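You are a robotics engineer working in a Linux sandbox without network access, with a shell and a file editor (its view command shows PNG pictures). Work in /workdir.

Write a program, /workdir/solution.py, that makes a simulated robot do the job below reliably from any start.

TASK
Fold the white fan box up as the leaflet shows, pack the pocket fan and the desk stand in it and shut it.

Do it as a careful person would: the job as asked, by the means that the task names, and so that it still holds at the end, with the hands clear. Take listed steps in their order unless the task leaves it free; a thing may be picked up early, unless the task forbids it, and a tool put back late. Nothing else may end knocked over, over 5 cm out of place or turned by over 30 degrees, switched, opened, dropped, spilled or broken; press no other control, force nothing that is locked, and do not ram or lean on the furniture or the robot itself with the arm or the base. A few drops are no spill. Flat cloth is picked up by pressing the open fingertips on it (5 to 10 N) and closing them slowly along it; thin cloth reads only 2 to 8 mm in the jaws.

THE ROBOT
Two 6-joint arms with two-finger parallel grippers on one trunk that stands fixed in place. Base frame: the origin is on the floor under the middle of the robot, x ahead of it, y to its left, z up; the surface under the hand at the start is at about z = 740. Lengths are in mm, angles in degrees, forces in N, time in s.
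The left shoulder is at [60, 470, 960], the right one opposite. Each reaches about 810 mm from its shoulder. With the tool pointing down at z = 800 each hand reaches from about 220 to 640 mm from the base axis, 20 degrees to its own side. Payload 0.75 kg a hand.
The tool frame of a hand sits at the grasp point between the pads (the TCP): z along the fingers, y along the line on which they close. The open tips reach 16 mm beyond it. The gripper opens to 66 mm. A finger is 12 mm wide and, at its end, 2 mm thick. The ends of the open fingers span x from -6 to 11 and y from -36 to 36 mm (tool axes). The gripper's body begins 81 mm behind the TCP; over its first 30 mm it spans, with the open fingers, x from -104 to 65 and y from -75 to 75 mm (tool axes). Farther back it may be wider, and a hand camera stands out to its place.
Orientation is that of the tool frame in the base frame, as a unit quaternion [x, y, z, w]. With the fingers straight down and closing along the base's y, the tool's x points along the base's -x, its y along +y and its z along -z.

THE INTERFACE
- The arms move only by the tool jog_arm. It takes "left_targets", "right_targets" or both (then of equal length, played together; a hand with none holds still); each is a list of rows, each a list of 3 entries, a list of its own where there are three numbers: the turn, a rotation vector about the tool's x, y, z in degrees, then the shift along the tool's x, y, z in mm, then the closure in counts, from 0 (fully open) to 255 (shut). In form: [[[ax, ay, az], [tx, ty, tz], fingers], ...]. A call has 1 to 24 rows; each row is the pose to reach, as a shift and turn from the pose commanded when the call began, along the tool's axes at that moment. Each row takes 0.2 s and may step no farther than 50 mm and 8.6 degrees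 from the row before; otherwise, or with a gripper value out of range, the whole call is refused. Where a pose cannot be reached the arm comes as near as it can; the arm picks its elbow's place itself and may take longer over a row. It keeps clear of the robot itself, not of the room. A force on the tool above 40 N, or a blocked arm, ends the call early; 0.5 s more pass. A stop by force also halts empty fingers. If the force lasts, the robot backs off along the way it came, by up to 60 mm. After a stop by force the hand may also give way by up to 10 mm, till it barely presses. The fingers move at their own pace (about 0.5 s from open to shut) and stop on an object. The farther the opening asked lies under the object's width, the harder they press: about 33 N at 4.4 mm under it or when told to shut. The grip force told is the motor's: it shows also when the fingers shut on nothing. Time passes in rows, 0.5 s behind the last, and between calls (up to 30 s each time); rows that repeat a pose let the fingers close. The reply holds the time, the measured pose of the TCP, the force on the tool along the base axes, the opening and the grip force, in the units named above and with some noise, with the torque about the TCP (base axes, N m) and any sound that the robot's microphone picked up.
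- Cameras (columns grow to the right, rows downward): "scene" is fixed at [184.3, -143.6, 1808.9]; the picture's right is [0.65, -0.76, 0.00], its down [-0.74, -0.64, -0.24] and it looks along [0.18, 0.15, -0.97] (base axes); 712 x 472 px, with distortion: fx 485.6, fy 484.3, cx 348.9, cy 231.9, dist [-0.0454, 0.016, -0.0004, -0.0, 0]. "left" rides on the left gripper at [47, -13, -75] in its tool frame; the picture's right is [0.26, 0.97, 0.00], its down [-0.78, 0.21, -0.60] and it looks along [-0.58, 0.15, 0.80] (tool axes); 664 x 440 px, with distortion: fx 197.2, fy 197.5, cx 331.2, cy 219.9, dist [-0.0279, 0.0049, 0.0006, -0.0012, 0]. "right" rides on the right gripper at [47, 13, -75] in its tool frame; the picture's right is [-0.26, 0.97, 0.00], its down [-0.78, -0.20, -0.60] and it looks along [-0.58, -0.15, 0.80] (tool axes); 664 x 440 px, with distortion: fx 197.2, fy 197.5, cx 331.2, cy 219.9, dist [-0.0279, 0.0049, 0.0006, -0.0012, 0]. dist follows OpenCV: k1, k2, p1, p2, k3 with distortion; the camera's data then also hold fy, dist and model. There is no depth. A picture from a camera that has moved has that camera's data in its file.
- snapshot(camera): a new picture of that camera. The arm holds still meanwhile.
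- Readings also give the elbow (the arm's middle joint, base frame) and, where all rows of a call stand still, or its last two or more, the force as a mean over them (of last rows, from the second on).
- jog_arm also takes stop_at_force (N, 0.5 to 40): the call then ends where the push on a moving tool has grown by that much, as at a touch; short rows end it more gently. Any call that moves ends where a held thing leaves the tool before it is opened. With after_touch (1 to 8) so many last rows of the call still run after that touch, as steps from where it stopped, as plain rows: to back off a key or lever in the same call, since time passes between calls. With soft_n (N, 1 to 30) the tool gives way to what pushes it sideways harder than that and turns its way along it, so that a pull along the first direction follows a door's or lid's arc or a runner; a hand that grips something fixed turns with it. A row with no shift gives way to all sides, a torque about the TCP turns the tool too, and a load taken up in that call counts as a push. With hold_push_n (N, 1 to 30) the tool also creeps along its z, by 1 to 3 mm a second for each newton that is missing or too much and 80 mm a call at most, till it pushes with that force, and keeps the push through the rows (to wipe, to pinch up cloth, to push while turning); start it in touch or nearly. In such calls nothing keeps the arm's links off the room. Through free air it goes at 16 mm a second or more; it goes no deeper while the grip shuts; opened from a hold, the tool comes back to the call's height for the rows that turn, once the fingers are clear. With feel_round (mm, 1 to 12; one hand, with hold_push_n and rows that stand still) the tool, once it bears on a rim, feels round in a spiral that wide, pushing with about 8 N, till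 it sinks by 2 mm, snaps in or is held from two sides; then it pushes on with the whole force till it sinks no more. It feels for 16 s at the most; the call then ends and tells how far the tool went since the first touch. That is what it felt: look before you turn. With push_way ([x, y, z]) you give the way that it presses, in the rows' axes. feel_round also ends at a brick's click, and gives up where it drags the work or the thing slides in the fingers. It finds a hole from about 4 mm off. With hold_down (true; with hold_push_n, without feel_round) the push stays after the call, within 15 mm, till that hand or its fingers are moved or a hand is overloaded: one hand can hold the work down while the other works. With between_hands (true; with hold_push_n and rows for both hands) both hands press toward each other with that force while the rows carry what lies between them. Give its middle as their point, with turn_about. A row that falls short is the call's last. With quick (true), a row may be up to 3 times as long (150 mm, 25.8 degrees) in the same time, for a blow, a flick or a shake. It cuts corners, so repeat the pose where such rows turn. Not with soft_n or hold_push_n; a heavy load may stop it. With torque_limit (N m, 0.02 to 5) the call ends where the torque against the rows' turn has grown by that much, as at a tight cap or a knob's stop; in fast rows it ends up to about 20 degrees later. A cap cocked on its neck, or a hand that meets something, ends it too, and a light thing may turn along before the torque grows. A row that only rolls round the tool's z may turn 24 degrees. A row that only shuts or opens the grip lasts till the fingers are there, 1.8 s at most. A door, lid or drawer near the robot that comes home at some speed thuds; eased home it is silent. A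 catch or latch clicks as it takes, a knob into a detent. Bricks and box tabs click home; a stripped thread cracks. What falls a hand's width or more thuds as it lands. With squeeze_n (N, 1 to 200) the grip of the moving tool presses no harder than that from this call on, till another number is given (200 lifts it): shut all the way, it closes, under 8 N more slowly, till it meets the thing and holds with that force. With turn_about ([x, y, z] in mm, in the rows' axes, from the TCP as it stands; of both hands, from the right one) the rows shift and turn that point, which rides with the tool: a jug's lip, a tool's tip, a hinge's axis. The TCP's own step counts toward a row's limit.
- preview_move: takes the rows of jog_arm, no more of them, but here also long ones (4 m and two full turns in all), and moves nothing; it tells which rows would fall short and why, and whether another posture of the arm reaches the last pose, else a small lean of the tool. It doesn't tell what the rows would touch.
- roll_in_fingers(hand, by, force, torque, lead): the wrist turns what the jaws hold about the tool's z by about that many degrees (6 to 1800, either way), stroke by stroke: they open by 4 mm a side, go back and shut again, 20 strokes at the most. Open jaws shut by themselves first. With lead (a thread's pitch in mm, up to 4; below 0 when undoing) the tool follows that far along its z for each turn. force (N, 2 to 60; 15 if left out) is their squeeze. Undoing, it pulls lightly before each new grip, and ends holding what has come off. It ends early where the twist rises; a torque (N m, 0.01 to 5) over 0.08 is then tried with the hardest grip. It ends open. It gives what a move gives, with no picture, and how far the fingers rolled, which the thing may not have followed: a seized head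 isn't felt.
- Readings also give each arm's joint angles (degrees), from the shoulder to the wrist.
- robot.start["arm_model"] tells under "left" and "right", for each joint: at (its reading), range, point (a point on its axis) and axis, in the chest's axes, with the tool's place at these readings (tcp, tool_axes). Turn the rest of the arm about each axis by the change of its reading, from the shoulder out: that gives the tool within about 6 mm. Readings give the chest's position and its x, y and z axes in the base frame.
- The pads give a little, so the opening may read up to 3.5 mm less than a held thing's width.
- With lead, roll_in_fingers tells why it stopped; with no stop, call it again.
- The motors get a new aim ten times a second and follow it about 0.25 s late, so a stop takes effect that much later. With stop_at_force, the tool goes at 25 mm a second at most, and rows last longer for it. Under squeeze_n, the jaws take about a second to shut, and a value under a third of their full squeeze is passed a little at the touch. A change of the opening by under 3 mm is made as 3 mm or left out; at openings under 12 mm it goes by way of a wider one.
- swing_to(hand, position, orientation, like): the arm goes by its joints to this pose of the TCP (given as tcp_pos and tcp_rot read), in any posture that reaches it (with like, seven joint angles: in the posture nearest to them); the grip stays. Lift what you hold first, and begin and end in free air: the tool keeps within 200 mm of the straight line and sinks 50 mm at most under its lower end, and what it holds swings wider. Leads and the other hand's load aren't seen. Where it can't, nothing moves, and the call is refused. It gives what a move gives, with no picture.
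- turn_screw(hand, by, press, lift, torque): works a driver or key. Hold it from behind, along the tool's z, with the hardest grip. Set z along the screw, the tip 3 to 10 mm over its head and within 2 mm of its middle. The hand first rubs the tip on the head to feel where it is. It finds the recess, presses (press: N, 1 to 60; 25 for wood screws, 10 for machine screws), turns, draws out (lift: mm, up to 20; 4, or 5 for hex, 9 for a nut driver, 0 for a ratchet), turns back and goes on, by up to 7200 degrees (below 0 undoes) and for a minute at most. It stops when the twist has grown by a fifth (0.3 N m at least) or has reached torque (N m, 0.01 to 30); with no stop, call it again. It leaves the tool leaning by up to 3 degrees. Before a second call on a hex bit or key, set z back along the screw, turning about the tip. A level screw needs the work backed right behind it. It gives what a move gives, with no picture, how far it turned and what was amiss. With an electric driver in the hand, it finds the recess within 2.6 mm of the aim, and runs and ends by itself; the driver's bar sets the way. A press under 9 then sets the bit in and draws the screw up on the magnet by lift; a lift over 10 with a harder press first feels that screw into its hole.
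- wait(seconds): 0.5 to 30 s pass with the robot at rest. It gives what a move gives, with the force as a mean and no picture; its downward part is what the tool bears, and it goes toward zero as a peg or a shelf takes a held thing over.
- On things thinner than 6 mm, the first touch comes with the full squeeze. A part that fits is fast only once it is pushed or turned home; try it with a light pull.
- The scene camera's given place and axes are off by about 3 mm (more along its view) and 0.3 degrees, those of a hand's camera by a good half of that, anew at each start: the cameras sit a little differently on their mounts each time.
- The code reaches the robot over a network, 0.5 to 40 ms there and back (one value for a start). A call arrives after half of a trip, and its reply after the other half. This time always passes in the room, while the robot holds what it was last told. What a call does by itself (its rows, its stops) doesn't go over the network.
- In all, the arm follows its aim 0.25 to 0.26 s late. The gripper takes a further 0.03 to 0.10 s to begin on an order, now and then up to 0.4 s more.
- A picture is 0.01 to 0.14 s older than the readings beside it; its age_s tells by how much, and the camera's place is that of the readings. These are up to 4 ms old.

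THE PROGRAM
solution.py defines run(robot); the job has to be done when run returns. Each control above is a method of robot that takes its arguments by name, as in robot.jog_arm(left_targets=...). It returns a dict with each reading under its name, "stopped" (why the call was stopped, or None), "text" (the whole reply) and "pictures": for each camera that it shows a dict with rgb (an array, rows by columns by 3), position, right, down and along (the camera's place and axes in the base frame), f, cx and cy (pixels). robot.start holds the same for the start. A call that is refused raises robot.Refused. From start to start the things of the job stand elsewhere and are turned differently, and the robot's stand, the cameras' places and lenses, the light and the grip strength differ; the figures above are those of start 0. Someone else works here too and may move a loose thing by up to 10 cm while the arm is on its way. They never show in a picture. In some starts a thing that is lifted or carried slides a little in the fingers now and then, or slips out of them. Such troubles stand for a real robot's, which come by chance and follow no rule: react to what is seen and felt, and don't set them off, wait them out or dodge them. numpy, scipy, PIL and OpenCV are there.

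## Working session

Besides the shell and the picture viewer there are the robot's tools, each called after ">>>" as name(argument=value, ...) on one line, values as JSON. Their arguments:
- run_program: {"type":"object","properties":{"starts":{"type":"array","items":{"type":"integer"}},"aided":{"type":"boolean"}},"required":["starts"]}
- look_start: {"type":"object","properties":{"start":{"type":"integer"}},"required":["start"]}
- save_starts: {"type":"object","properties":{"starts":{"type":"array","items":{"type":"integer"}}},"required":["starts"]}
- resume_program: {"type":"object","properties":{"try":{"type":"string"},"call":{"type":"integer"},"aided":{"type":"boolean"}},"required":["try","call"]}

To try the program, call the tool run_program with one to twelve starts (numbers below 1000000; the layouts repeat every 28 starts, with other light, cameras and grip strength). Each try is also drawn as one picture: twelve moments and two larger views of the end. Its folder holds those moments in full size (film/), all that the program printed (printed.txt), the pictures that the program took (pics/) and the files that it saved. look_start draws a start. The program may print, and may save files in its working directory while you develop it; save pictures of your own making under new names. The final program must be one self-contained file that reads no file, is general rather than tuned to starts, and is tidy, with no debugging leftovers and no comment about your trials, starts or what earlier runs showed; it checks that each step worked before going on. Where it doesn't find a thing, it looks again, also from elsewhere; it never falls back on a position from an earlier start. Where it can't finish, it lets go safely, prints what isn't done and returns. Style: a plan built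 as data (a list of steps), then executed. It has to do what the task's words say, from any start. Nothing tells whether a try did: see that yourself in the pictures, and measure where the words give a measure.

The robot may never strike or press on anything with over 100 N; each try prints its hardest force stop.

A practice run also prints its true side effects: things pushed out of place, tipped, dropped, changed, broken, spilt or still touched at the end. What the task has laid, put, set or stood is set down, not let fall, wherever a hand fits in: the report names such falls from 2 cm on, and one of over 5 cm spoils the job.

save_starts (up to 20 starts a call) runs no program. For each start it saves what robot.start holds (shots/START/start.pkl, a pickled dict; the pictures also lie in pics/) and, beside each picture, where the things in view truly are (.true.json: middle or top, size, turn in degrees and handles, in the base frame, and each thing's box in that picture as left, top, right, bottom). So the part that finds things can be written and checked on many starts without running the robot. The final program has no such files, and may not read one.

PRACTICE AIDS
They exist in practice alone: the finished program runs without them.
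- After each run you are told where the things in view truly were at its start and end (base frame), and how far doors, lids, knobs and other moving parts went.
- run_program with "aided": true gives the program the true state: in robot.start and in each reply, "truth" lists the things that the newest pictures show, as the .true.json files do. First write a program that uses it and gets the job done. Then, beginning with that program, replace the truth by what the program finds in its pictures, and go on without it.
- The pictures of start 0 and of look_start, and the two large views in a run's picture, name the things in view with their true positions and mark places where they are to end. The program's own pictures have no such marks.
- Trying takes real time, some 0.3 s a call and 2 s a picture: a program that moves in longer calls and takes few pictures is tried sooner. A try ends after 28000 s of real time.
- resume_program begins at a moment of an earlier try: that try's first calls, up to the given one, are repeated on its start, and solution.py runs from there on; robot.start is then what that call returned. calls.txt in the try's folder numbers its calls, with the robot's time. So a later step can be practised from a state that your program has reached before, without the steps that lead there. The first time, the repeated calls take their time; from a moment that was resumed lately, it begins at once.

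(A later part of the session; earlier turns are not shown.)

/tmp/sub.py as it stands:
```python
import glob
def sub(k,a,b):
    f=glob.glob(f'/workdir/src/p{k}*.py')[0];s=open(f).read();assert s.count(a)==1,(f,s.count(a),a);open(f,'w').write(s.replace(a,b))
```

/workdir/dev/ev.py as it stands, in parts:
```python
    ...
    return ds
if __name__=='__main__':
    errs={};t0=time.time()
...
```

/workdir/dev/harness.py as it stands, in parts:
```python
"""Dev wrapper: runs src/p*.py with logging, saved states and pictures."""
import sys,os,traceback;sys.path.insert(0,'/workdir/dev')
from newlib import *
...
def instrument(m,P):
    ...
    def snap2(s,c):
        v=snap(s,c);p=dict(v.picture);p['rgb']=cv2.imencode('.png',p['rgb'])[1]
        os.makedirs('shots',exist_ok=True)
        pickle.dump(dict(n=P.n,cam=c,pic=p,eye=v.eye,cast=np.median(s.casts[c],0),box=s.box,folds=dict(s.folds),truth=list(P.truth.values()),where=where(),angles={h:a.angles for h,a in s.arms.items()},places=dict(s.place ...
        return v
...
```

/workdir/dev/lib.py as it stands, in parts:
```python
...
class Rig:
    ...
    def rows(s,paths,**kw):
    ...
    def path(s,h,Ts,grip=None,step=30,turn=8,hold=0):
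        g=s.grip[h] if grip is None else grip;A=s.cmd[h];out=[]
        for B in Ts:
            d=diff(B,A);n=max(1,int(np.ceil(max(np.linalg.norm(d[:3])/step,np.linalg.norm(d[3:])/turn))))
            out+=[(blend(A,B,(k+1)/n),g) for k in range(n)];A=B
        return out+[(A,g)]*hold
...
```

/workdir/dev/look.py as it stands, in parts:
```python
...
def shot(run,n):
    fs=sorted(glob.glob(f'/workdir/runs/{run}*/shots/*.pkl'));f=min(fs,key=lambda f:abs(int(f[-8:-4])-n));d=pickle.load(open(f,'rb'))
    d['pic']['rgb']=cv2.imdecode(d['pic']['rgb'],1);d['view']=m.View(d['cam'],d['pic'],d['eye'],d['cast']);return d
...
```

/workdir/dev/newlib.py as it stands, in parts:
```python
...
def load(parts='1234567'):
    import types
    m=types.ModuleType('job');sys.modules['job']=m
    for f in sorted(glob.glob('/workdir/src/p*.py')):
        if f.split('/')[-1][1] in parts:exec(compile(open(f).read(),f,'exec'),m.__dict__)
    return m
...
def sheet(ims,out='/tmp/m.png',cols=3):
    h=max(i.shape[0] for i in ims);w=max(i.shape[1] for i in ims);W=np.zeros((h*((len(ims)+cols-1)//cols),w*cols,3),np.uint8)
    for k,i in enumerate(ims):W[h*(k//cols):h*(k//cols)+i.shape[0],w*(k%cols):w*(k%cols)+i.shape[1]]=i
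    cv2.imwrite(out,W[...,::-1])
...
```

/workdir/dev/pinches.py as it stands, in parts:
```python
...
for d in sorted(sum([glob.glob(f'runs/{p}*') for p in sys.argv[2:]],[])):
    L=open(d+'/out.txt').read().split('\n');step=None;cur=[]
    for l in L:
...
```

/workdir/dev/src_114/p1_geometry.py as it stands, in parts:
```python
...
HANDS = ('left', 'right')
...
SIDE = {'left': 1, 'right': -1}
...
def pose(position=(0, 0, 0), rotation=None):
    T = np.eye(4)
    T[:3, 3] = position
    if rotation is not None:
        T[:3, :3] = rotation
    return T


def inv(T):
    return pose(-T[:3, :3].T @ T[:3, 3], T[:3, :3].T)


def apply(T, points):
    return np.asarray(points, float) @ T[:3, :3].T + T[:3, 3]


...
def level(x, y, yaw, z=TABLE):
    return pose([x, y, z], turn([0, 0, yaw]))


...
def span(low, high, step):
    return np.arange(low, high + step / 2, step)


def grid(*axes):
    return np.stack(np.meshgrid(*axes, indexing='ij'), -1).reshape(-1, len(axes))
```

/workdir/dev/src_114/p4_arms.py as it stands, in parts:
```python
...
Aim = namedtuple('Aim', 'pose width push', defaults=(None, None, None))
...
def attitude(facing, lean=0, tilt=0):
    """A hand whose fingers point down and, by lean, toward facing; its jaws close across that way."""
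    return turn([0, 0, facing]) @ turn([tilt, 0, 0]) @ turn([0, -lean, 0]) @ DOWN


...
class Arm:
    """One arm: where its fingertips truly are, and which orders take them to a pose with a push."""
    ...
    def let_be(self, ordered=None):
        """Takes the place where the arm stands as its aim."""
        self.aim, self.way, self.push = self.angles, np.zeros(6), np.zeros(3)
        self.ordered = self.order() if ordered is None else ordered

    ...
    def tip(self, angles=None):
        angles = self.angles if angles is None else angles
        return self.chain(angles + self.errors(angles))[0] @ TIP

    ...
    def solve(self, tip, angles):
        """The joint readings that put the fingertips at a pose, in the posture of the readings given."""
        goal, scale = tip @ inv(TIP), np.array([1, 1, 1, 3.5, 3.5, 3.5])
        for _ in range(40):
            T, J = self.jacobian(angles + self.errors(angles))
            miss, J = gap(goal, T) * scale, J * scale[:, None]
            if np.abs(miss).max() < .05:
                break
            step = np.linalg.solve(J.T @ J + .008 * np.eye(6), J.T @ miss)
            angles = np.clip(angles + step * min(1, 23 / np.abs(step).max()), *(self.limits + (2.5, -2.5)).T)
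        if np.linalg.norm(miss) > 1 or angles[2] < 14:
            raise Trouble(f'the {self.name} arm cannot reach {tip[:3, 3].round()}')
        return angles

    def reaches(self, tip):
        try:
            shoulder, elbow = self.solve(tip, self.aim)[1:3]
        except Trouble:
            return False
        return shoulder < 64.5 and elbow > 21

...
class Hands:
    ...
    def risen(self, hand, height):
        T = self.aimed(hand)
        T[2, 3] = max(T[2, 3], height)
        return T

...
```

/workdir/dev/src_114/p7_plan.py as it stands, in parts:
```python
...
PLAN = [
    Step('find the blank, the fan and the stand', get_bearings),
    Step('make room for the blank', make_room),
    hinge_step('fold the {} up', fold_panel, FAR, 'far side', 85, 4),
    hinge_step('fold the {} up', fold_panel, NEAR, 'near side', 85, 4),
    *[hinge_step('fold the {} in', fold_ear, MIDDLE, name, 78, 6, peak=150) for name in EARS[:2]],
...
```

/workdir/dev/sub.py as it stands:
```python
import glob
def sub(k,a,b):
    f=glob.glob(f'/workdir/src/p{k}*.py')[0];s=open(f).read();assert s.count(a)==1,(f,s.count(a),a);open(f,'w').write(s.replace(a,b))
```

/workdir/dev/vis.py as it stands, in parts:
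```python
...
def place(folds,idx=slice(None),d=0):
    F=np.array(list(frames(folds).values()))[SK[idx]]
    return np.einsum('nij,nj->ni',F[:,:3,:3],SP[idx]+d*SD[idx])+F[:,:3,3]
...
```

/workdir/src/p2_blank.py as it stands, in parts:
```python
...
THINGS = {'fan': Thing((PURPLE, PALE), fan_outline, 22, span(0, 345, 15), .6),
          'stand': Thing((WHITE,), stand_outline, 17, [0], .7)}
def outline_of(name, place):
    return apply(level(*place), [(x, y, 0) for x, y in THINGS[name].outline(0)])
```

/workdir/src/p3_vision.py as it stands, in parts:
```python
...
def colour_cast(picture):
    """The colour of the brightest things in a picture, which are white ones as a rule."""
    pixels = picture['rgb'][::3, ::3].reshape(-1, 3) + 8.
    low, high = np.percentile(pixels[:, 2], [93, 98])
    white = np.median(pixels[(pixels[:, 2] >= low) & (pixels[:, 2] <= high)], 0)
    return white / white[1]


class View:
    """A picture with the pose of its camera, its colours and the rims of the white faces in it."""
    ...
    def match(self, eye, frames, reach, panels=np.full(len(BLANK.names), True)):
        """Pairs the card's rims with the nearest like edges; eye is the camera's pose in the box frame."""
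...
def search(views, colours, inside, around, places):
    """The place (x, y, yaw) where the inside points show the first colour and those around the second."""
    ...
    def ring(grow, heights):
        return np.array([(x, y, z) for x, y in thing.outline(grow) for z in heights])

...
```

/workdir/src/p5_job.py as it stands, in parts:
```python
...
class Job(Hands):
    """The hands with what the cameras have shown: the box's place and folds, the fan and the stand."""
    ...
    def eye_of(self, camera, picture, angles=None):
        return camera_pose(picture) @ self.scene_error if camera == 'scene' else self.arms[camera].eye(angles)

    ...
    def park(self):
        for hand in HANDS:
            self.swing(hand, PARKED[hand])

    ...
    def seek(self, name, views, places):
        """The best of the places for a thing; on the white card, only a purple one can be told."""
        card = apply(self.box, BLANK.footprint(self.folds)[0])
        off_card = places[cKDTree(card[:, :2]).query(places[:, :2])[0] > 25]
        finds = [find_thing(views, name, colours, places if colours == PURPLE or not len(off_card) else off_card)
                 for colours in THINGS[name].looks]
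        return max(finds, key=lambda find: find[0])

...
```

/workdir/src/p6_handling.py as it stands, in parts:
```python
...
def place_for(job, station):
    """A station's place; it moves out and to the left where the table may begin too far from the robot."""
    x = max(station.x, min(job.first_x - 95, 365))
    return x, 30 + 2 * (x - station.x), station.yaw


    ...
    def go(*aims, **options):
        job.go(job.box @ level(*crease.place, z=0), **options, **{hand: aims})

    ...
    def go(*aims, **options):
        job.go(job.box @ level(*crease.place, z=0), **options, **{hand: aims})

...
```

```bash
cd /workdir; cat > dev/fantest.py <<'E'
import sys,re;sys.path.insert(0,'/workdir/dev')
from newlib import *
m=load()
def view(run,n,gain,cast):
    d=pickle.load(open(f'{run}/shots/{n:04d}.pkl','rb'));p=dict(d['pic']);im=cv2.imdecode(p['rgb'],1).astype(np.float32);c=d['cast']
    if d['cam']!='scene' and gain!=1:
        im=(im+8)/c;w=np.log(im[...,0]/im[...,2]);g=np.median(im[...,1][(abs(w-.42)<.1)&(im[...,1]>50)])
        im=im*(gain/g)*cast-8;p['rgb']=im.clip(0,255).astype(np.uint8);c=m.colour_cast(p) if gain<170 else np.ones(3)
    else:p['rgb']=im.astype(np.uint8)
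    return m.View(d['cam'],p,d['eye'],c),d
name=sys.argv[1]
for run in sys.argv[2:]:
    run=glob.glob(f'runs/{run}*')[0]
    for l in open(run+'/out.txt'):
        r=re.match(r'(\d+) find %s (?:\w+ )?(\d) ([\d.]+) (\S+) true (\S+)'%name,l)
        if not r or r[2]=='3' or 'pale' in l:continue
        n=int(r[1]);true=np.array(eval(r[5]),float);o=[]
        for gain,cast in((1,1),(160,(1,1,1)),(195,(1.1,1,.9)),(215,(.95,1,1.08)),(70,(1.05,1,.95))):
            vs=[view(run,k,gain,np.array(cast)) for k in range(n-int(r[2])+1,n+1)];d=vs[0][1]
            j=m.Job.__new__(m.Job);j.box,j.folds=d['box'],d['folds']
            ft=m.find_thing;res=[]
            m.find_thing=lambda *a:(res.append(ft(*a)),res[-1])[1]
            s,pl=j.seek(name,[v for v,_ in vs],true.round(-1)+m.grid(m.span(-130,130,10),m.span(-130,130,10),m.THINGS[name].turns));m.find_thing=ft
            o.append('/'.join(f'{x[0]:.2f}' for x in res)+' e%2.0f'%np.abs(m.outline_of(name,pl)-m.outline_of(name,true*(1,1,name=='fan')+(0,0,pl[2]*(name!='fan')))).max())
        print(run[5:],n,r[2],r[3],' | '.join(o),flush=True)
E
ulimit -v 2500000; export OMP_NUM_THREADS=1; time python3 dev/fantest.py fan 110_start26 108_start26 108_start24 108_start25 108_start27 108_start12 108_start23 104_start11 104_start15 104_start17 101_start9
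```

```text
110_start26 32 2 0.62 0.70/0.98 e 3 | 0.66/0.98 e 3 | 0.48/0.97 e 2 | 0.61/0.71 e 7 | 0.70/0.98 e 3
110_start26 579 1 0.97 0.92/0.93 e 1 | 0.70/0.93 e 1 | 0.37/0.89 e 3 | 0.39/0.70 e 4 | 0.92/0.93 e 1
110_start26 581 1 0.80 0.79/0.80 e 1 | 0.69/0.80 e 1 | 0.39/0.78 e 2 | 0.30/0.60 e 3 | 0.79/0.80 e 1
110_start26 583 1 0.55 0.71/0.75 e 1 | 0.66/0.76 e 1 | 0.35/0.71 e13 | 0.37/0.50 e 2 | 0.71/0.76 e 1
108_start26 32 2 0.66 0.71/0.98 e 4 | 0.71/0.98 e 4 | 0.57/1.00 e 2 | 0.61/0.71 e 4 | 0.71/0.98 e 4
108_start24 32 2 0.67 0.69/0.80 e10 | 0.69/0.80 e10 | 0.63/0.80 e11 | 0.71/0.63 e13 | 0.69/0.80 e10
108_start25 32 2 0.91 0.92/0.64 e 5 | 0.94/0.64 e 5 | 0.87/0.67 e 6 | 0.94/0.48 e 5 | 0.92/0.64 e 5
108_start27 32 2 0.87 0.93/0.96 e 7 | 0.95/0.96 e 7 | 0.75/0.80 e10 | 0.90/0.83 e 8 | 0.93/0.95 e 7
108_start12 32 2 0.94 0.97/0.95 e 5 | 0.97/0.95 e 7 | 0.92/0.96 e 6 | 0.94/0.75 e 5 | 0.96/0.95 e 5
108_start23 32 2 0.84 0.77/0.96 e 4 | 0.75/0.96 e 4 | 0.42/0.91 e 6 | 0.52/0.77 e 4 | 0.77/0.96 e 4
104_start11 32 2 0.84 0.94/0.95 e 2 | 0.94/0.95 e 2 | 0.81/0.91 e 4 | 0.94/0.76 e 3 | 0.94/0.95 e 2
104_start11 540 1 0.95 0.57/0.93 e 4 | 0.39/0.92 e 4 | 0.35/0.77 e 2 | 0.38/0.44 e 3 | 0.51/0.91 e 4
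104_start11 542 1 0.83 0.57/0.73 e 4 | 0.49/0.70 e 2 | 0.29/0.62 e 4 | 0.32/0.43 e 4 | 0.49/0.70 e 2
104_start11 544 1 0.76 0.47/0.59 e 4 | 0.46/0.54 e 3 | 0.30/0.45 e 4 | 0.33/0.45 e 5 | 0.47/0.55 e 3
104_start11 547 1 0.74 0.56/0.91 e 4 | 0.46/0.90 e 4 | 0.35/0.70 e 3 | 0.39/0.44 e 5 | 0.53/0.88 e 4
104_start11 550 1 0.96 0.59/0.95 e 4 | 0.39/0.93 e 4 | 0.28/0.76 e 2 | 0.32/0.46 e 7 | 0.54/0.93 e 4
104_start11 552 1 0.76 0.53/0.69 e 4 | 0.50/0.67 e 4 | 0.27/0.61 e 3 | 0.31/0.43 e 3 | 0.50/0.67 e 4
104_start11 554 1 0.55 0.45/0.59 e 3 | 0.45/0.56 e 3 | 0.31/0.50 e 4 | 0.32/0.46 e 3 | 0.43/0.55 e 4
104_start11 557 1 0.77 0.58/0.88 e 3 | 0.48/0.87 e 3 | 0.31/0.72 e 3 | 0.33/0.38 e 6 | 0.54/0.87 e 3
104_start11 560 1 0.96 0.56/0.90 e 4 | 0.39/0.87 e 4 | 0.37/0.68 e 2 | 0.39/0.43 e 5 | 0.56/0.85 e 4
104_start11 562 1 0.80 0.50/0.71 e 4 | 0.47/0.67 e 4 | 0.29/0.58 e 4 | 0.32/0.46 e 3 | 0.47/0.65 e 4
104_start11 564 1 0.77 0.50/0.66 e 3 | 0.47/0.61 e 3 | 0.31/0.45 e 4 | 0.36/0.49 e 4 | 0.46/0.60 e 3
104_start11 576 1 0.76 0.56/0.87 e 4 | 0.38/0.84 e 4 | 0.34/0.69 e 2 | 0.40/0.46 e 5 | 0.55/0.82 e 4
104_start11 579 1 0.93 0.59/0.96 e 4 | 0.41/0.94 e 4 | 0.31/0.81 e 2 | 0.39/0.46 e 5 | 0.55/0.95 e 4
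104_start11 581 1 0.75 0.56/0.80 e 4 | 0.48/0.76 e 4 | 0.28/0.61 e 4 | 0.32/0.48 e 4 | 0.50/0.76 e 4
104_start11 583 1 0.77 0.50/0.66 e 3 | 0.46/0.61 e 3 | 0.30/0.50 e 3 | 0.37/0.50 e 3 | 0.46/0.60 e 3
104_start15 32 2 0.88 0.88/0.93 e 6 | 0.87/0.93 e 6 | 0.52/0.68 e 6 | 0.89/0.90 e 8 | 0.87/0.94 e 6
104_start15 42 1 0.97 0.96/1.00 e10 | 0.96/1.00 e 9 | 0.68/1.00 e10 | 0.56/0.58 e 6 | 0.95/1.00 e10
104_start15 44 1 0.85 0.84/0.86 e 7 | 0.83/0.86 e 7 | 0.66/0.88 e 8 | 0.56/0.55 e 7 | 0.84/0.85 e 6
104_start15 46 1 0.64 0.66/0.71 e 7 | 0.66/0.71 e 7 | 0.51/0.68 e 8 | 0.61/0.51 e11 | 0.66/0.71 e 7
104_start15 49 1 0.83 0.97/0.85 e 8 | 0.96/0.85 e 7 | 0.64/0.90 e10 | 0.57/0.68 e11 | 0.96/0.85 e 7
104_start15 52 1 0.98 0.98/0.93 e 6 | 0.98/0.92 e 6 | 0.64/1.00 e 7 | 0.56/0.75 e 9 | 0.98/0.93 e 7
104_start15 54 1 0.85 0.81/0.71 e 7 | 0.80/0.71 e 7 | 0.54/0.82 e 9 | 0.49/0.66 e 6 | 0.81/0.71 e 8
104_start15 56 1 0.61 0.62/0.67 e10 | 0.62/0.67 e 9 | 0.57/0.62 e 9 | 0.49/0.68 e12 | 0.62/0.67 e10
104_start15 565 1 0.98 0.98/0.92 e 6 | 0.99/0.92 e 6 | 0.59/0.99 e 9 | 0.57/0.74 e11 | 0.99/0.92 e 6
104_start15 567 1 0.82 0.76/0.85 e 6 | 0.77/0.84 e 6 | 0.48/0.76 e 7 | 0.39/0.64 e11 | 0.77/0.84 e 6
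104_start15 569 1 0.67 0.57/0.71 e10 | 0.63/0.70 e10 | 0.47/0.64 e10 | 0.45/0.52 e11 | 0.57/0.70 e10
104_start17 32 2 0.79 0.79/0.97 e 4 | 0.74/0.97 e 4 | 0.21/0.78 e 4 | 0.36/0.62 e 4 | 0.79/0.97 e 4
104_start17 572 1 0.97 0.75/0.85 e 5 | 0.70/0.83 e 5 | 0.32/0.73 e 4 | 0.33/0.67 e 6 | 0.78/0.83 e 4
104_start17 574 1 0.87 0.65/0.83 e 6 | 0.60/0.81 e 6 | 0.31/0.67 e 4 | 0.34/0.62 e 7 | 0.63/0.81 e 6
104_start17 576 1 0.68 0.57/0.70 e 7 | 0.34/0.62 e 6 | 0.34/0.60 e 7 | 0.34/0.54 e 8 | 0.53/0.67 e 6
101_start9 32 2 0.92 0.93/1.00 e 5 | 0.92/1.00 e 5 | 0.43/0.98 e 5 | 0.64/0.81 e 4 | 0.92/1.00 e 5
101_start9 563 1 0.83 0.93/0.89 e 3 | 0.82/0.88 e 4 | 0.33/0.94 e 3 | 0.47/0.49 e 5 | 0.83/0.87 e 4
101_start9 565 1 0.83 0.66/0.72 e 4 | 0.64/0.69 e 3 | 0.35/0.66 e 4 | 0.32/0.46 e 4 | 0.68/0.68 e 3
real	0m47.074s
user	0m46.695s
sys	0m0.344s
```

```bash
cd /workdir; ulimit -v 2500000; export OMP_NUM_THREADS=1; python3 dev/camstats.py; cat > /tmp/c.py <<'E'
import sys;sys.path.insert(0,'/workdir/dev')
from newlib import *
m=load();np.set_printoptions(precision=2)
for s in sorted(int(d.split('/')[-1]) for d in glob.glob('shots/*')):
    st=pickle.load(open(f'shots/{s}/start.pkl','rb'));o=[];flag=0
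    for c in('scene','left','right'):
        p=st['pictures'][c];cast=m.colour_cast(p);b=cv2.GaussianBlur(p['rgb'].astype(np.float32),(0,0),1.5)+8
        w=np.log(b[...,0]/b[...,2]);wood=(w>.3)&(w<.8)&(b[...,1]>45)
        W=np.median(b[wood],0);Wc=W/cast
        o.append(f"{c[0]} g{W[1]:.0f} w{np.log(Wc[0]/Wc[2]):.2f} rg{Wc[0]/Wc[1]:.2f}");flag|=abs(np.log(Wc[0]/Wc[2])-.42)>.06
    if flag or s<4:print(s,*o,sep='  ')
E
python3 /tmp/c.py
```

```text
0 [  0.     0.     0.     0.    77.65   0.34   0.     0.64   0.     0.     0.     0.    59.8  469.8  959.8  197.2  343.  ]
5 [ 84.42   0.35   0.     0.71  85.34   0.37   0.     0.7   87.94   0.33   0.     0.67  59.9  469.8  959.8  197.2  398.65]
50 [108.36   0.47   0.     1.22  99.78   0.47   0.     1.24 102.91   0.46   0.     1.06  60.   470.   960.   197.2  542.95]
95 [130.28   0.56   1.51   2.03 131.45   0.57   4.63   2.09 134.02   0.58   2.34   2.1   60.11 470.2  960.2  197.2  612.3 ]
100 [138.31   0.62  11.96   2.22 139.02   0.6   15.1    2.25 144.2    0.61  19.67   2.18  60.2  470.2  960.3  197.2  612.3 ]
scene dark [(21, 0), (138, 53), (137, 79), (135, 79), (120, 84)] bright [(106, 138, 3), (2, 136, 0), (117, 136, 11), (108, 136, 6), (130, 129, 1), (9, 128, 1), (15, 128, 0), (19, 127, 0), (103, 126, 0)]
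   noisy [(138, np.float64(2.1)), (122, np.float64(2.0)), (135, np.float64(1.6)), (126, np.float64(2.2))]
left dark [(137, 77), (135, 83), (6, 83), (122, 84), (105, 85)] bright [(130, 139, 15), (16, 136, 14), (104, 136, 8), (25, 134, 4), (9, 131, 10), (106, 129, 0), (127, 124, 0), (19, 122, 0), (29, 117, 0)]
   noisy [(122, np.float64(1.9)), (112, np.float64(2.0)), (132, np.float64(2.1)), (32, np.float64(2.3))]
right dark [(21, 0), (27, 82), (110, 85), (6, 86), (112, 88)] bright [(134, 144, 9), (100, 143, 0), (19, 141, 7), (3, 141, 19), (25, 133, 2), (106, 132, 0), (105, 126, 0), (28, 125, 0), (29, 124, 0)]
   noisy [(27, np.float64(2.1)), (30, np.float64(2.1)), (0, np.float64(2.0)), (23, np.float64(2.1))]
0  s g114 w0.41 rg1.20  l g113 w0.41 rg1.20  r g102 w0.43 rg1.21
1  s g110 w0.39 rg1.19  l g107 w0.42 rg1.20  r g113 w0.39 rg1.19
2  s g145 w0.38 rg1.17  l g119 w0.41 rg1.20  r g114 w0.37 rg1.18
3  s g113 w0.39 rg1.19  l g104 w0.42 rg1.21  r g149 w0.38 rg1.14
9  s g137 w0.41 rg1.19  l g139 w0.52 rg1.30  r g124 w0.42 rg1.21
138  s g62 w0.68 rg1.25  l g104 w0.42 rg1.21  r g97 w0.41 rg1.20
numpy/_core/fromnumeric.py:3860: RuntimeWarning: Mean of empty slice.
  return _methods._mean(a, axis=axis, dtype=dtype,
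numpy/_core/_methods.py:136: RuntimeWarning: invalid value encountered in divide
  ret = um.true_divide(
```

```bash
cd /workdir; ulimit -v 2500000; export OMP_NUM_THREADS=1; cat > /tmp/c2.py <<'E'
import sys;sys.path.insert(0,'/workdir/dev')
from newlib import *
m=load();np.set_printoptions(precision=2)
ims=[]
for s in(138,21):
    st=pickle.load(open(f'shots/{s}/start.pkl','rb'))
    for c in('scene','left'):ims.append(st['pictures'][c]['rgb']);print(s,c,m.colour_cast(st['pictures'][c]))
for f in('000_left','005_left'):ims.append(cv2.imread(f'runs/114_start58/pics/{f}.png')[...,::-1])
sheet(ims,cols=2)
for f in sorted(glob.glob('runs/114_start58/pics/0[0-4]*left.png')):
    b=cv2.GaussianBlur(cv2.imread(f)[...,::-1].astype(np.float32),(0,0),1.5)+8;w=np.log(b[...,0]/b[...,2]);wood=(w>.35)&(w<.8)&(b[...,1]>60)
    print(f[-12:],np.median(b[wood],0),b.mean())
E
python3 /tmp/c2.py
```

```text
138 scene [0.86 1.   1.01]
138 left [0.99 1.   0.93]
21 scene [0.87 1.   1.05]
21 left [0.93 1.   1.  ]
000_left.png [205.71 158.89 113.41] 153.02075
005_left.png [261.28 207.06 147.76] 153.41045
007_left.png [232.93 180.77 128.37] 164.70334
010_left.png [226.99 175.87 125.84] 165.3585
012_left.png [232.52 180.43 127.91] 177.02481
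015_left.png [235.6  184.19 131.83] 164.51578
017_left.png [219.19 170.42 125.46] 152.75633
037_left.png [223.67 174.12 126.38] 159.5287
040_left.png [241.14 188.18 134.85] 160.98314
043_left.png [234.64 181.57 129.89] 146.72397
046_left.png [241.5  189.92 137.41] 143.13521
```

View /tmp/m.png

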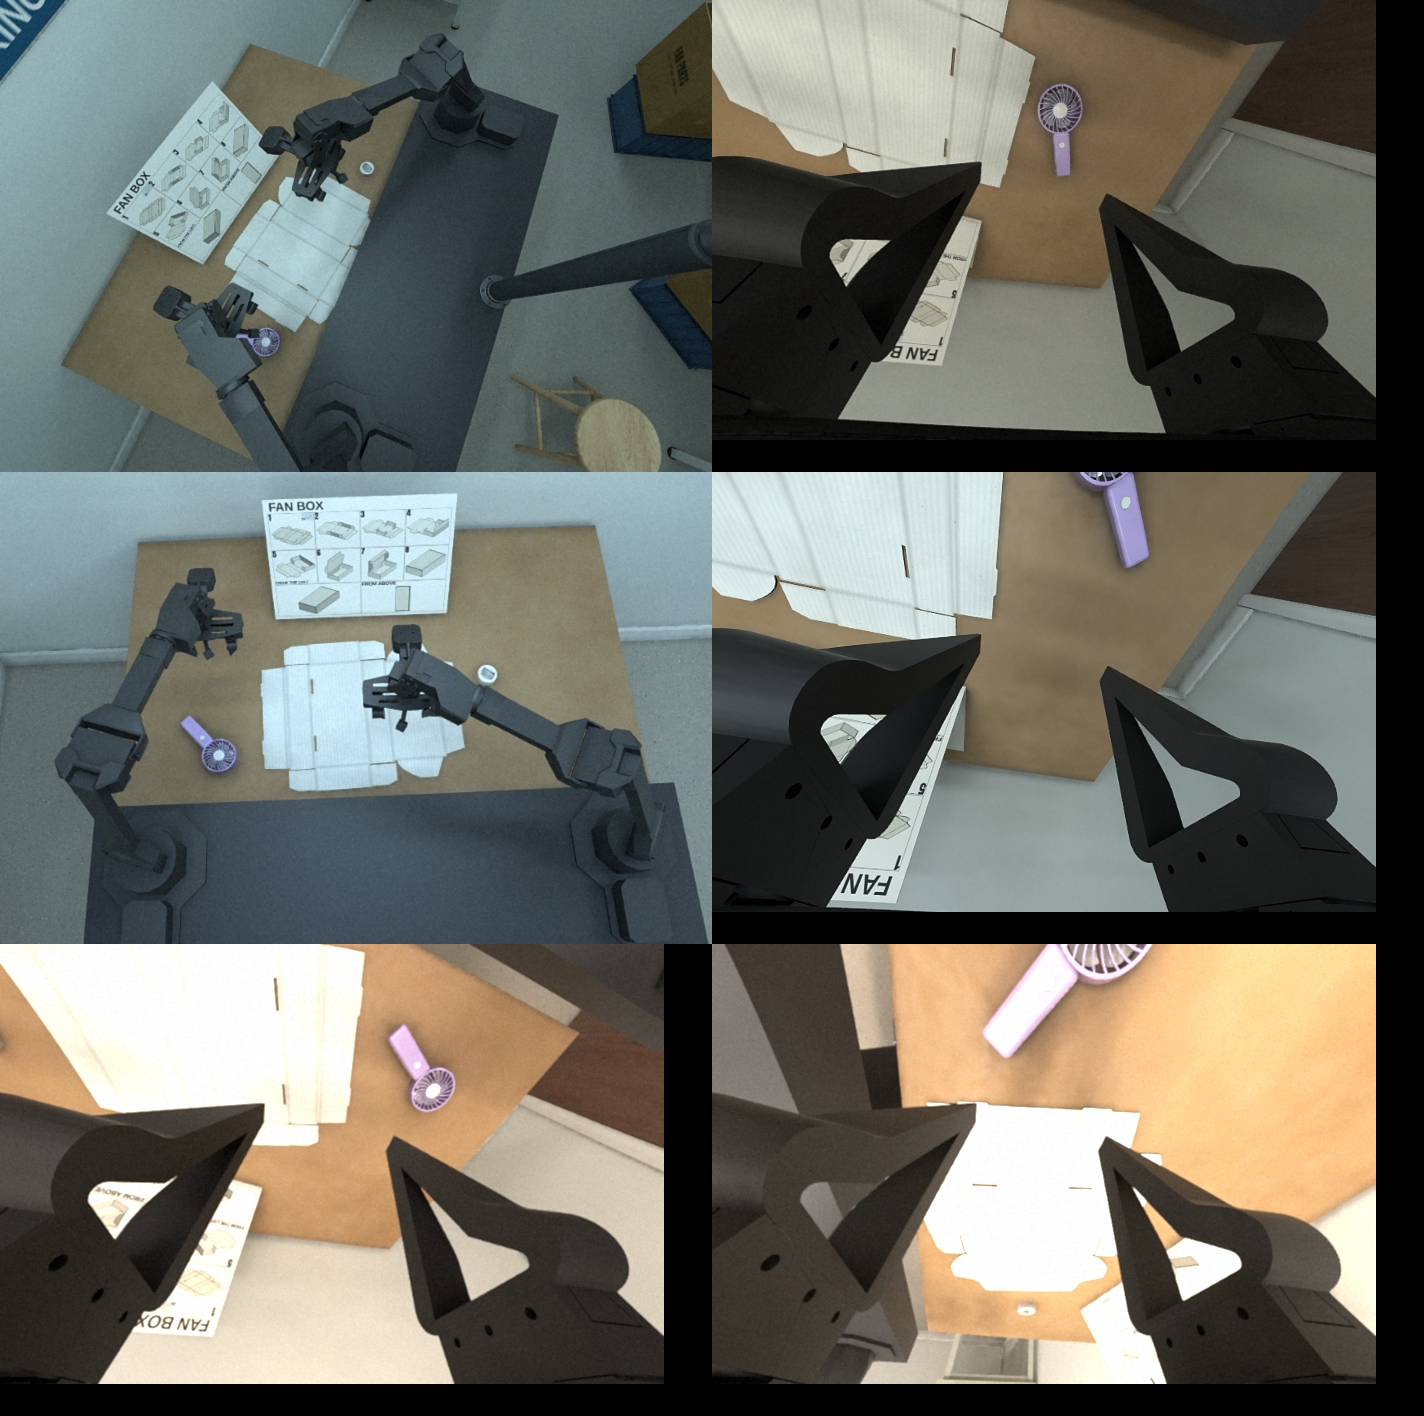

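```bash
cd /workdir; python3 - <<'E'
import sys;sys.path.insert(0,'dev')
from sub import sub
sub(3,'''    """The colour of the brightest things in a picture, which are white ones as a rule."""
    pixels = picture['rgb'][::3, ::3].reshape(-1, 3) + 8.
''','''    """The colour of the brightest things short of glare in a picture, which are white or grey ones as a rule."""
    pixels = picture['rgb'][::3, ::3].reshape(-1, 3)
    pixels = pixels[pixels.max(1) < 246] + 8.
''')
sub(3,"""        warmth = np.log(red / blue)
""","""        warmth = np.log(np.minimum(red, 263 / cast.max()) / np.minimum(blue, 263 / cast.max()))
""")
sub(3,'''    score, place = search(views, colours, ring(-6, [thing.height]), ring(14, [thing.height / 2]), places)
    heights = (2, thing.height - 2)
''','''    rough = partial(search, views, colours, ring(-6, [thing.height]), ring(14, [thing.height / 2]))
    (score, place), heights = rough(places), (2, thing.height - 2)
''')
sub(3,"""heights), near)[1]
    return score, place""","""heights), near)[1]
    return max(score, rough(place[None])[0]), place""")
E
cat > dev/casttest.py <<'E'
import sys,re;sys.path.insert(0,'/workdir/dev')
from newlib import *
m=load();np.set_printoptions(precision=2)
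def woodw(rgb,c):
    b=cv2.GaussianBlur((rgb+8.)/c,(0,0),1.5)[::3,::3];w=np.log(b[...,0]/b[...,2]);k=(w>.25)&(w<.7)&(b[...,1]>70)&(b[...,0]/b[...,1]>1.12);return np.median(w[k])
for cam in('left','right','scene'):
    ims=[cv2.imread(f)[...,::-1] for f in sorted(glob.glob(f'runs/114_start58/pics/*{cam}.png'))[1:12]]
    cs=[m.colour_cast({'rgb':i}) for i in ims];print(cam,np.array(cs)[:,[0,2]].T,np.median(cs,0),woodw(ims[1],np.median(cs,0)))
for run in sys.argv[1:]:
    ds=[pickle.load(open(f,'rb')) for f in sorted(glob.glob(f'runs/{run}/shots/*.pkl'))]
    for cam in('left','right','scene'):
        own=[d for d in ds if d['cam']==cam];raw=[cv2.imdecode(d['pic']['rgb'],1)[::2,::2].astype(np.float32) for d in own];o=[]
        for mean,cast in((0,1),(160,(1.1,1,.9)),(160,(.87,1,1.05))):
            ims=raw if not mean else [((i+8)/own[-1]['cast']*cast*(mean/((i+8).mean()))-8).clip(0,255) for i in raw]
            cs=[m.colour_cast({'rgb':i}) for i in ims];ref=own[-1]['cast'] if not mean else np.array(cast)
            o.append(' '.join(str((np.median(cs[:k],0)/ref)[[0,2]]) for k in(1,6,99)))
        print(run,cam[0],' | '.join(o))
E
ulimit -v 2500000; export OMP_NUM_THREADS=1; python3 dev/casttest.py 108_start25 108_start26 101_start9 104_start19
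```

```text
left [[1.09 1.06 1.07 1.07 1.06 1.07 1.06 1.06 1.07 1.06 1.07]
 [0.87 0.91 0.9  0.9  0.91 0.9  0.9  0.9  0.91 0.9  0.91]] [1.07 1.   0.9 ] 0.42359123093403933
right [[1.   1.   1.   1.01 1.01 1.   1.   1.   1.   1.01 1.01]
 [0.95 0.95 0.95 0.95 0.94 0.95 0.95 0.95 0.94 0.94 0.94]] [1.   1.   0.95] 0.44373106002690876
scene [[1.05 1.05 1.05 1.05 1.05 1.05 1.06 1.05 1.05 1.05 1.05]
 [0.92 0.92 0.92 0.92 0.92 0.92 0.92 0.91 0.92 0.92 0.92]] [1.05 1.   0.92] 0.4244306458011024
108_start25 l [1. 1.] [1. 1.] [1. 1.] | [1.03 0.98] [0.99 0.99] [0.99 0.99] | [1.06 0.86] [0.99 0.99] [0.99 0.99]
108_start25 r [1.   0.99] [1. 1.] [1. 1.] | [1.05 0.94] [0.99 0.99] [0.99 0.99] | [1.   0.86] [1.   0.99] [0.99 0.99]
108_start25 s [1. 1.] [1. 1.] [1. 1.] | [0.99 1.  ] [0.99 1.  ] [0.99 1.  ] | [0.99 0.99] [0.99 1.  ] [0.99 1.  ]
108_start26 l [1. 1.] [1. 1.] [1. 1.] | [1.15 0.82] [0.99 1.  ] [0.99 1.  ] | [1.19 0.82] [1. 1.] [0.99 1.  ]
108_start26 r [1.   1.01] [1. 1.] [1. 1.] | [1.21 0.81] [1.   0.99] [1.   0.99] | [1.2 0.8] [1.   0.99] [1.   0.99]
108_start26 s [1. 1.] [1. 1.] [1. 1.] | [0.99 0.99] [0.99 1.  ] [0.99 1.  ] | [0.98 1.  ] [0.98 1.  ] [0.98 1.  ]
101_start9 l [1. 1.] [1. 1.] [1. 1.] | [1.08 0.91] [0.99 1.  ] [0.98 1.01] | [1.03 0.9 ] [1. 1.] [0.98 1.  ]
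101_start9 r [1. 1.] [1. 1.] [1. 1.] | [1.02 1.  ] [0.99 1.  ] [0.98 1.  ] | [1. 1.] [0.99 1.  ] [0.99 1.  ]
101_start9 s [1. 1.] [1. 1.] [1. 1.] | [1.01 0.97] [1.01 0.97] [1.01 0.97] | [0.99 1.  ] [1.   0.99] [1.01 0.97]
104_start19 l [1.02 0.98] [1.   0.99] [1.   0.99] | [1.18 0.83] [1.01 0.98] [1.02 0.96] | [1.19 0.81] [1.   0.98] [1.   0.98]
104_start19 r [1.   1.01] [0.99 1.01] [1.01 0.99] | [1.   0.98] [1.   0.98] [1.   0.98] | [1.01 0.9 ] [1.01 0.98] [1.   0.98]
104_start19 s [0.99 1.  ] [1. 1.] [1. 1.] | [1.   0.99] [1.   0.99] [1.   0.99] | [1.01 0.98] [1.01 0.98] [1.01 0.99]
```

```bash
cd /workdir; python3 - <<'E'
import sys;sys.path.insert(0,'dev')
from sub import sub
sub(5,"""        self.casts = {camera: [] for camera in ('scene',) + HANDS}
""","""        self.casts = {camera: [colour_cast(picture)] for camera, picture in robot.start['pictures'].items()}
""")
sub(5,"""        self.casts[camera].append(colour_cast(picture))
        return View(camera, picture, self.eye_of(camera, picture), np.median(self.casts[camera], 0))
""","""        casts = self.casts[camera] = sorted(self.casts[camera] + [colour_cast(picture)], key=lambda cast: cast[0] / cast[2])
        return View(camera, picture, self.eye_of(camera, picture), casts[(len(casts) - 1) // 2])
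""")
E
sed -i "s/cast=np.median(s.casts\[c\],0)/cast=s.casts[c][(len(s.casts[c])-1)\/\/2]/" dev/harness.py
cat > dev/dry2.py <<'E'
import sys,itertools;sys.path.insert(0,'/workdir/dev')
from newlib import *
m=load()
class R:
    start=pickle.load(open('/workdir/shots/21/start.pkl','rb'))
class Dry(m.Job):
    def call(s,c,**a):
        for x in s.arms.values():x.angles=x.aim;x.width=66*(1-x.closure/255) if x.closure<250 else s.held
        s.clicks+=1
        return dict(stopped=None,text='')
    def play(s,rows,**o):
        for h,r in rows.items():
            a=s.arms[h];a.ordered,a.closure=r[-1]
            for T,c in r:
                t=m.apply(T,[0,0,16.5])
                if t[2]<790:s.minx=min(s.minx,t[0])
            s.mine=min(s.mine,a.aim[2]);s.maxs=max(s.maxs,a.aim[1])
        s.call('')
    def swing(s,h,T):a=s.arms[h];a.angles=a.solve(T,a.angles);a.let_be()
    def glance(s,h):pass
    def watch(s,h,*g):s.folds.update(g[0])
    def locate(s,*a):pass
    def still_lies(s,*a,**k):return True
    def snap(s,c):return None
    def survey(s,wanted=None,hands=m.HANDS,behind=110):
        s.go(step=40,**{h:[s.risen(h,150),m.Aim(m.pose([0,110 if h=='left' else -behind,170],m.attitude(-90*m.SIDE[h],27)),66)] for h in hands})
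    def lean_for(s,h,least,*a):
        l=super().lean_for(h,least,*a);s.extra=max(s.extra,l-least);return l
import copy
def fresh():
    j=Dry(R());j.places={'fan':np.array([450,350,30.]),'stand':np.array([400,-350,0.])};j.first_x=400;j.held=2;j.minx=j.mine=j.maxs=j.extra=0;j.park();return j
m.find_thing=lambda v,n,c,p:(1,cur.places[n])
def do(j,k,place):
    global cur;cur=j
    j.box=m.level(*place);j.minx=999;j.mine=99;j.maxs=0;j.extra=0;j.held={13:9,17:29,18:45}.get(k,2)
    try:j.survey();m.PLAN[k].action(j);return f'x{j.minx:.0f}e{j.mine:.0f}s{j.maxs:.0f}'+(f'+{j.extra:.0f}' if j.extra else '')
    except m.Trouble as t:j.park();return '!!'+str(t).replace('the ','').replace(' arm cannot reach ','')
if __name__=='__main__':
    leeway=float(sys.argv[1]);only=list(map(int,sys.argv[2:]));j=fresh()
    for k,st in list(enumerate(m.PLAN))[2:]:
        s=st.station;x,y,yaw=m.place_for(j,s)
        if not only or k in only:
            o=[]
            for dx,dy,dyaw in itertools.product((-s.nearer-leeway,s.farther+leeway),(-20-leeway,20+leeway),(-s.turned-leeway/2,s.turned+leeway/2)):
                o.append(do(copy.deepcopy(j),k,(x+dx,y+dy,yaw+dyaw)))
            print(k,*o,end=' | ')
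        r=do(j,k,(x,y,yaw))
        if not only or k in only:print(r,flush=True)
E
ulimit -v 2500000; export OMP_NUM_THREADS=1; time python3 dev/dry2.py 3
```

```text
2 !!left[475.   2. 755.] x264e59s57 x263e53s60 x264e70s52 !!left[503.   1. 766.] x296e44s64 !!left[508.  48. 764.] x296e58s57 | x281e48s62
3 x269e71s51 x258e65s54 x269e60s56 x257e50s60 x288e66s54 x277e59s57 x288e54s59 x277e42s64 | x269e61s56
4 x346e29s67 x348e57s55 x347e47s59 x348e67s50 !!left[561.  78. 794.] x364e50s58 x363e37s64 x365e60s53 | x353e50s58
5 x297e76s48 x275e69s52 x296e64s54 x275e55s58 x314e72s50 x292e64s54 x313e59s56 x292e49s61 | x291e66s53
6 x352e60s55 x348e55s57 x352e50s61+5 x348e44s64+5 x368e55s57 x365e49s60 x368e43s64+5 x365e47s63+10 | x356e46s62
7 x254e61s56 x270e71s51 x254e56s57 x271e56s57 x272e55s58 x287e65s53 x272e51s59 x288e52s59 | x268e64s53
8 x315e37s63 x317e66s50 x315e54s55 x317e76s45 !!left[540.   7. 845.] x365e46s59 !!left[540.  53. 810.] x365e59s53 | x343e49s58
9 x259e86s44 x247e76s49 x258e74s49 x247e62s55 x308e74s49 x296e62s55 x308e62s55 x296e45s63 | x279e68s52
10 x324e65s56 x327e62s58 x324e80s50 x326e77s51 x371e53s62 x378e54s62+5 x371e69s55 x374e67s56 | x356e66s56
11 x331e80s40 x331e90s41 x330e89s45 x331e86s46 x379e66s46 x379e79s46 x378e77s49 x379e76s51 | x358e84s45
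12 x331e66s46 x331e72s43 x330e79s45 x331e84s46 x379e51s54 x379e59s50 x378e66s49 x379e73s51 | x358e69s45
13 x304e55s50 x285e65s46 x303e58s53 x285e76s46 x351e34s60 x332e49s53 x350e51s57 x332e64s51 | x321e59s48
14 x357e67s50 x358e57s55 x356e80s44 x358e45s60 x405e53s56 x407e41s64+10 x404e67s50 x406e34s66+35 | x385e61s53
15 x256e66s51 x294e67s50 x257e78s44 x294e71s44 x283e58s54 x321e60s53 x284e72s48 x322e63s48 | x283e71s48
16 x340e69s49 x360e73s47 x340e81s46 x360e71s51 x394e54s56 x416e59s54 x394e69s52 x415e55s58 | x386e72s48
17 x365e66s51 x374e57s55 x365e81s44 x374e73s47 x421e53s57 x430e40s63 x421e70s49 x430e58s53 | x398e64s51
18 x402e56s55 x402e45s61 x401e45s61+5 x404e46s63+15 x401e45s61+5 x404e44s64+15 x404e44s64+15 !!right[461.  83. 757.] | x405e48s61+10
19 x236e61s48 x305e76s40 x236e35s61 x305e58s49 x293e48s54 x362e66s45 !!right[294. -30. 833.] x361e46s56 | x297e54s51
20 x335e98s36 x332e85s42 x335e88s40 x332e75s47 x392e85s41 x387e69s48 x392e77s46 x387e58s54 | x370e82s43
real	0m32.506s
user	0m32.417s
sys	0m0.040s
```

```bash
cd /workdir; cat > /tmp/d.py <<'E'
import sys,traceback;sys.path.insert(0,'/workdir/dev')
from dry2 import *
import dry2
sv=m.Arm.solve
def s2(s,tip,angles):
    try:return sv(s,tip,angles)
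    except m.Trouble:
        st=traceback.extract_stack()
        if not any(x.name=='reaches' for x in st):print('   ',[f'{x.name}:{x.lineno}' for x in st if 'p6' in x.filename],'from',angles,'tip',(m.inv(dry2.cur.box)@tip)[:3,3],tip[:3,2].round(2)*100)
        raise
m.Arm.solve=s2
j=fresh()
for k,st in list(enumerate(m.PLAN))[2:]:
    for kk,p in eval(sys.argv[1]):
        if kk==k:print(k,p,do(copy.deepcopy(j),k,p))
    do(j,k,m.place_for(j,st.station))
E
ulimit -v 2500000; export OMP_NUM_THREADS=1; python3 /tmp/d.py "[(2,(346,40,-12)),(2,(314,7,-13.5)),(4,(416,7,-12.5)),(8,(416,7,-15.5)),(8,(416,53,-15.5)),(18,(423,53,17.5)),(19,(423,53,-5.5))]"
```

```text
    ['fold_panel:224', 'bend_over:159', 'go:138'] from [  26.    67.    55.3   73.6   68.2 -110. ] tip [157.3  32.9  24. ] [-23. -88. -42.]
2 (346, 40, -12) !!left[507.  39. 764.]
    ['fold_panel:224', 'bend_over:159', 'go:138'] from [  30.9   67.1   57.2   76.    65.  -111.3] tip [157.4  32.9  15. ] [-25. -87. -42.]
2 (314, 7, -13.5) !!left[475.   2. 755.]
    ['fold_ear:250'] from [  21.9   66.8   42.5   60.4   72.1 -101.7] tip [126.6 100.8  53.6] [-18. -82. -54.]
4 (416, 7, -12.5) !!left[561.  78. 794.]
    ['square_side:270'] from [ 27.7  61.1  44.7  61.6  71.6 -97.7] tip [120.   32.9 104.5] [-24. -87. -42.]
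8 (416, 7, -15.5) !!left[540.   7. 845.]
    ['square_side:272'] from [  23.4   67.5   43.4   68.6   74.6 -106.3] tip [120.   32.9  69.7] [-24. -87. -42.]
8 (416, 53, -15.5) !!left[540.  53. 810.]
    ['pack_stand:512', 'put_in:485', 'set_down:459'] from [ 42.8  66.8  46.2  56.1  48.8 -86.7] tip [45.  17.4 17.2] [-10.  76. -64.]
18 (423, 53, 17.5) !!right[461.  83. 757.]
    ['raise_back:543'] from [ 63.3  60.7  34.9  -3.5 109.8 -16.4] tip [-120.2  -95.    93.3] [-14. -44. -88.]
19 (423, 53, -5.5) !!right[294. -30. 833.]
```

```bash
cd /workdir; python3 - <<'E'
import sys;sys.path.insert(0,'dev')
from sub import sub
sub(4,'''    def reaches(self, tip):
        try:
            shoulder, elbow = self.solve(tip, self.aim)[1:3]
        except Trouble:
            return False
        return shoulder < 64.5 and elbow > 21
''','''    def stretch(self, tips):
        """By how many degrees the shoulder or the elbow gets too near its end at these poses."""
        try:
            angles = np.array([self.solve(tip, self.aim) for tip in tips])
        except Trouble:
            return np.inf
        return max(0, angles[:, 1].max() - 64.5, 21 - angles[:, 2].min())
''')
sub(4,"""        if not all(map(arm.reaches, tips)):
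""","""        if arm.stretch(tips):
""")
sub(4,'''        """The smallest lean, from least on, with which the arm reaches all poses_at(lean) without stretching."""
        frame, arm, leans = self.box if frame is None else frame, self.arms[hand], span(least, least + 35, 5)
        return next((lean for lean in leans if all(arm.reaches(frame @ T) for T in poses_at(lean))), leans[-1])
''','''        """The lean, from least on if that will do, with which the arm stretches least for poses_at(lean)."""
        frame, leans = self.box if frame is None else frame, least + np.r_[span(0, 35, 5), -5, -10]
        return min(leans, key=lambda lean: self.arms[hand].stretch(frame @ T for T in poses_at(lean)))
''')
E
sed -i "s/x.name=='reaches'/x.name=='stretch'/" dev/harness.py /tmp/d.py; sed -i "s/s.extra=max(s.extra,l-least)/s.extra=max(s.extra,l-least,key=abs)/; s/f'+{j.extra:.0f}'/f'{j.extra:+.0f}'/" dev/dry2.py
ulimit -v 2500000; export OMP_NUM_THREADS=1; time python3 dev/dry2.py 3
```

```text
2 x263e39s66+15 x264e59s57 x263e53s60 x264e70s52 !!left[503.   1. 766.] x296e44s64 x295e41s66+15 x296e58s57 | x281e48s62
3 x269e71s51 x258e65s54 x269e60s56 x257e50s60 x288e66s54 x277e59s57 x288e54s59 x277e42s64 | x269e61s56
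4 x346e29s67 x348e57s55 x347e47s59 x348e67s50 !!left[562.  79. 774.] x364e50s58 x363e37s64 x365e60s53 | x353e50s58
5 x297e76s48 x275e69s52 x296e64s54 x275e55s58 x314e72s50 x292e64s54 x313e59s56 x292e49s61 | x291e66s53
6 x352e60s55 x348e55s57 x352e50s61+5 x348e44s64+5 x368e55s57 x365e49s60 x368e43s64+5 x365e47s63+10 | x356e46s62
7 x254e61s56 x270e71s51 x254e56s57 x271e56s57 x272e55s58 x287e65s53 x272e51s59 x288e52s59 | x268e64s53
8 x315e37s63 x317e66s50 x315e54s55 x317e76s45 !!left[524.  23. 854.] x365e46s59 x363e34s67+10 x365e59s53 | x343e49s58
9 x259e86s44 x247e76s49 x258e74s49 x247e62s55 x308e74s49 x296e62s55 x308e62s55 x296e45s63 | x279e68s52
10 x324e65s56 x327e62s58 x324e80s50 x326e77s51 x371e53s62 x378e54s62+5 x371e69s55 x374e67s56 | x356e66s56
11 x331e80s40 x331e90s41 x330e89s45 x331e86s46 x379e66s46 x379e79s46 x378e77s49 x379e76s51 | x358e84s45
12 x331e66s46 x331e72s43 x330e79s45 x331e84s46 x379e51s54 x379e59s50 x378e66s49 x379e73s51 | x358e69s45
13 x304e55s50 x285e65s46 x303e58s53 x285e76s46 x351e34s60 x332e49s53 x350e51s57 x332e64s51 | x321e59s48
14 x357e67s50 x358e57s55 x356e80s44 x358e45s60 x405e53s56 x407e41s64+10 x404e67s50 x406e34s66+30 | x385e61s53
15 x256e66s51 x294e67s50 x257e78s44 x294e71s44 x283e58s54 x321e60s53 x284e72s48 x322e63s48 | x283e71s48
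16 x340e69s49 x360e73s47 x340e81s46 x360e71s51 x394e54s56 x416e59s54 x394e69s52 x415e55s58 | x386e72s48
17 x365e66s51 x374e57s55 x365e81s44 x374e73s47 x421e53s57 x430e40s63 x421e70s49 x430e58s53 | x398e64s51
18 x402e56s55 x402e45s61 x401e45s61+5 x404e46s63+15 x401e45s61+5 x404e44s64+15 x404e44s64+15 !!right[455.  44. 824.] | x405e48s61+10
19 x236e61s48 x305e76s40 x236e35s61 x305e58s49 x293e48s54 x362e66s45 !!right[294. -30. 833.] x361e46s56 | x297e54s51
20 x335e98s36 x332e85s42 x335e88s40 x332e75s47 x392e85s41 x387e69s48 x392e77s46 x387e58s54 | x370e82s43
real	0m45.104s
user	0m45.032s
sys	0m0.060s
```

```bash
cd /workdir; cat > dev/slides.py <<'E'
import sys,re;sys.path.insert(0,'/workdir/dev')
from newlib import *
m=load()
for run in sys.argv[1:]:
  for f in sorted(glob.glob(f'runs/{run}*/out.txt')):
    o=[];last=None;moved=None;k=0
    for l in open(f):
        r=re.match(r'\d+ == (\d+)',l)
        if r:k=int(r[1])
        if ' slide:' in l or ' drag:' in l:moved=moved or ('s' if ' slide:' in l else 'd',last)
        r=re.match(r'\d+ survey\s+(\S+) d (\S+)',l)
        if r:
            last=np.array(eval(r[1]))
            if moved and m.PLAN[k].station:
                s=m.PLAN[k].station;g=np.array([s.x,30,s.yaw]);o.append(f"{k}{moved[0]}[{'%.0f,%.0f,%.0f'%tuple(moved[1]-g) if moved[1] is not None else ''}>{'%.0f,%.0f,%.0f'%tuple(last-g)}]")
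            moved=None
    print(f[5:-8],*o)
E
python3 dev/slides.py 108 104 110
```

```text
108_start12 2s[32,-96,23>20,-18,5] 2s[20,-18,5>3,0,1] 3s[-88,3,2>-1,2,0] 4s[18,3,-0>-1,1,0] 15d[8,7,-19>-1,3,-1]
108_start23 2s[36,40,-12>4,2,-2] 3s[-87,1,-2>2,1,-1] 4s[18,0,-2>-2,1,-0] 15d[7,8,-18>-1,-1,-2]
108_start24
108_start25
108_start26
108_start27
104_start11 2s[11,48,29>5,4,8] 2s[5,4,8>2,-2,2] 3s[-89,-1,2>-4,4,1] 4s[14,3,0>-1,1,0] 15d[4,9,-18>1,1,-1]
104_start13 2s[-22,55,10>-4,2,1] 3s[-96,5,3>-8,3,1] 3s[-8,3,1>-3,2,1] 4s[16,2,-0>-3,1,0] 15d[5,12,-17>2,0,-0]
104_start15 2s[70,-72,4>16,-13,4] 2s[16,-13,4>0,1,0] 3s[-91,4,2>4,-0,-1] 4s[22,-2,-1>-2,1,0] 15d[6,7,-17>0,0,-2]
104_start17 2s[-9,-12,21>6,-7,6] 2s[6,-7,6>8,-8,4] 3s[-84,-6,5>-3,-2,1] 4s[15,-2,0>-1,1,-0] 7s[-5,0,1>2,-0,-0] 15d[9,5,-18>-2,-1,-0]
104_start18 2s[58,15,-15>12,2,-5] 2s[12,3,-5>10,2,-3] 3s[-82,6,-2>-4,2,-1] 4s[16,2,-1>-1,1,-0] 15d[8,14,-20>2,-0,-1]
104_start19 2s[84,-55,-5>11,-3,1] 3s[-82,0,4>1,2,0] 4s[20,1,-0>-3,-0,0] 15d[5,5,-18>-0,-3,-1]
104_start20 2s[135,64,6>40,62,2] 3s[-51,65,3>-1,1,-0] 4s[17,1,-0>-2,1,-0] 15d[8,14,-17>1,0,-0]
104_start23 2s[37,41,-12>3,2,-2] 3s[-88,3,-1>3,2,-1] 4s[21,2,-2>-1,1,-1] 15d[8,7,-17>-2,-1,-2]
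110_start24 2s[30,111,6>8,1,-1] 3s[-85,4,0>0,2,0] 4s[19,4,0>-2,0,0] 15d[8,12,-18>3,1,-1]
110_start25 2s[34,4,37>25,-6,16] 2s[25,-6,16>22,-8,7] 2s[22,-8,7>5,-0,3] 3s[-86,2,3>-1,2,0] 4s[17,2,-0>-0,1,0] 15d[6,13,-16>-3,1,-1]
110_start26 2s[18,87,-1>6,4,-1] 3s[-85,7,0>-2,1,-1] 4s[16,1,-2>-3,2,-1] 7s[-4,2,-0>0,1,0] 15d[10,2,-18>-1,2,-1]
110_start27 2s[66,-58,27>29,-16,11] 2s[29,-16,11>7,-1,4] 3s[-83,1,4>-1,-1,0] 4s[18,-0,-1>-2,-0,0] 15d[6,7,-19>1,-2,-0]
```

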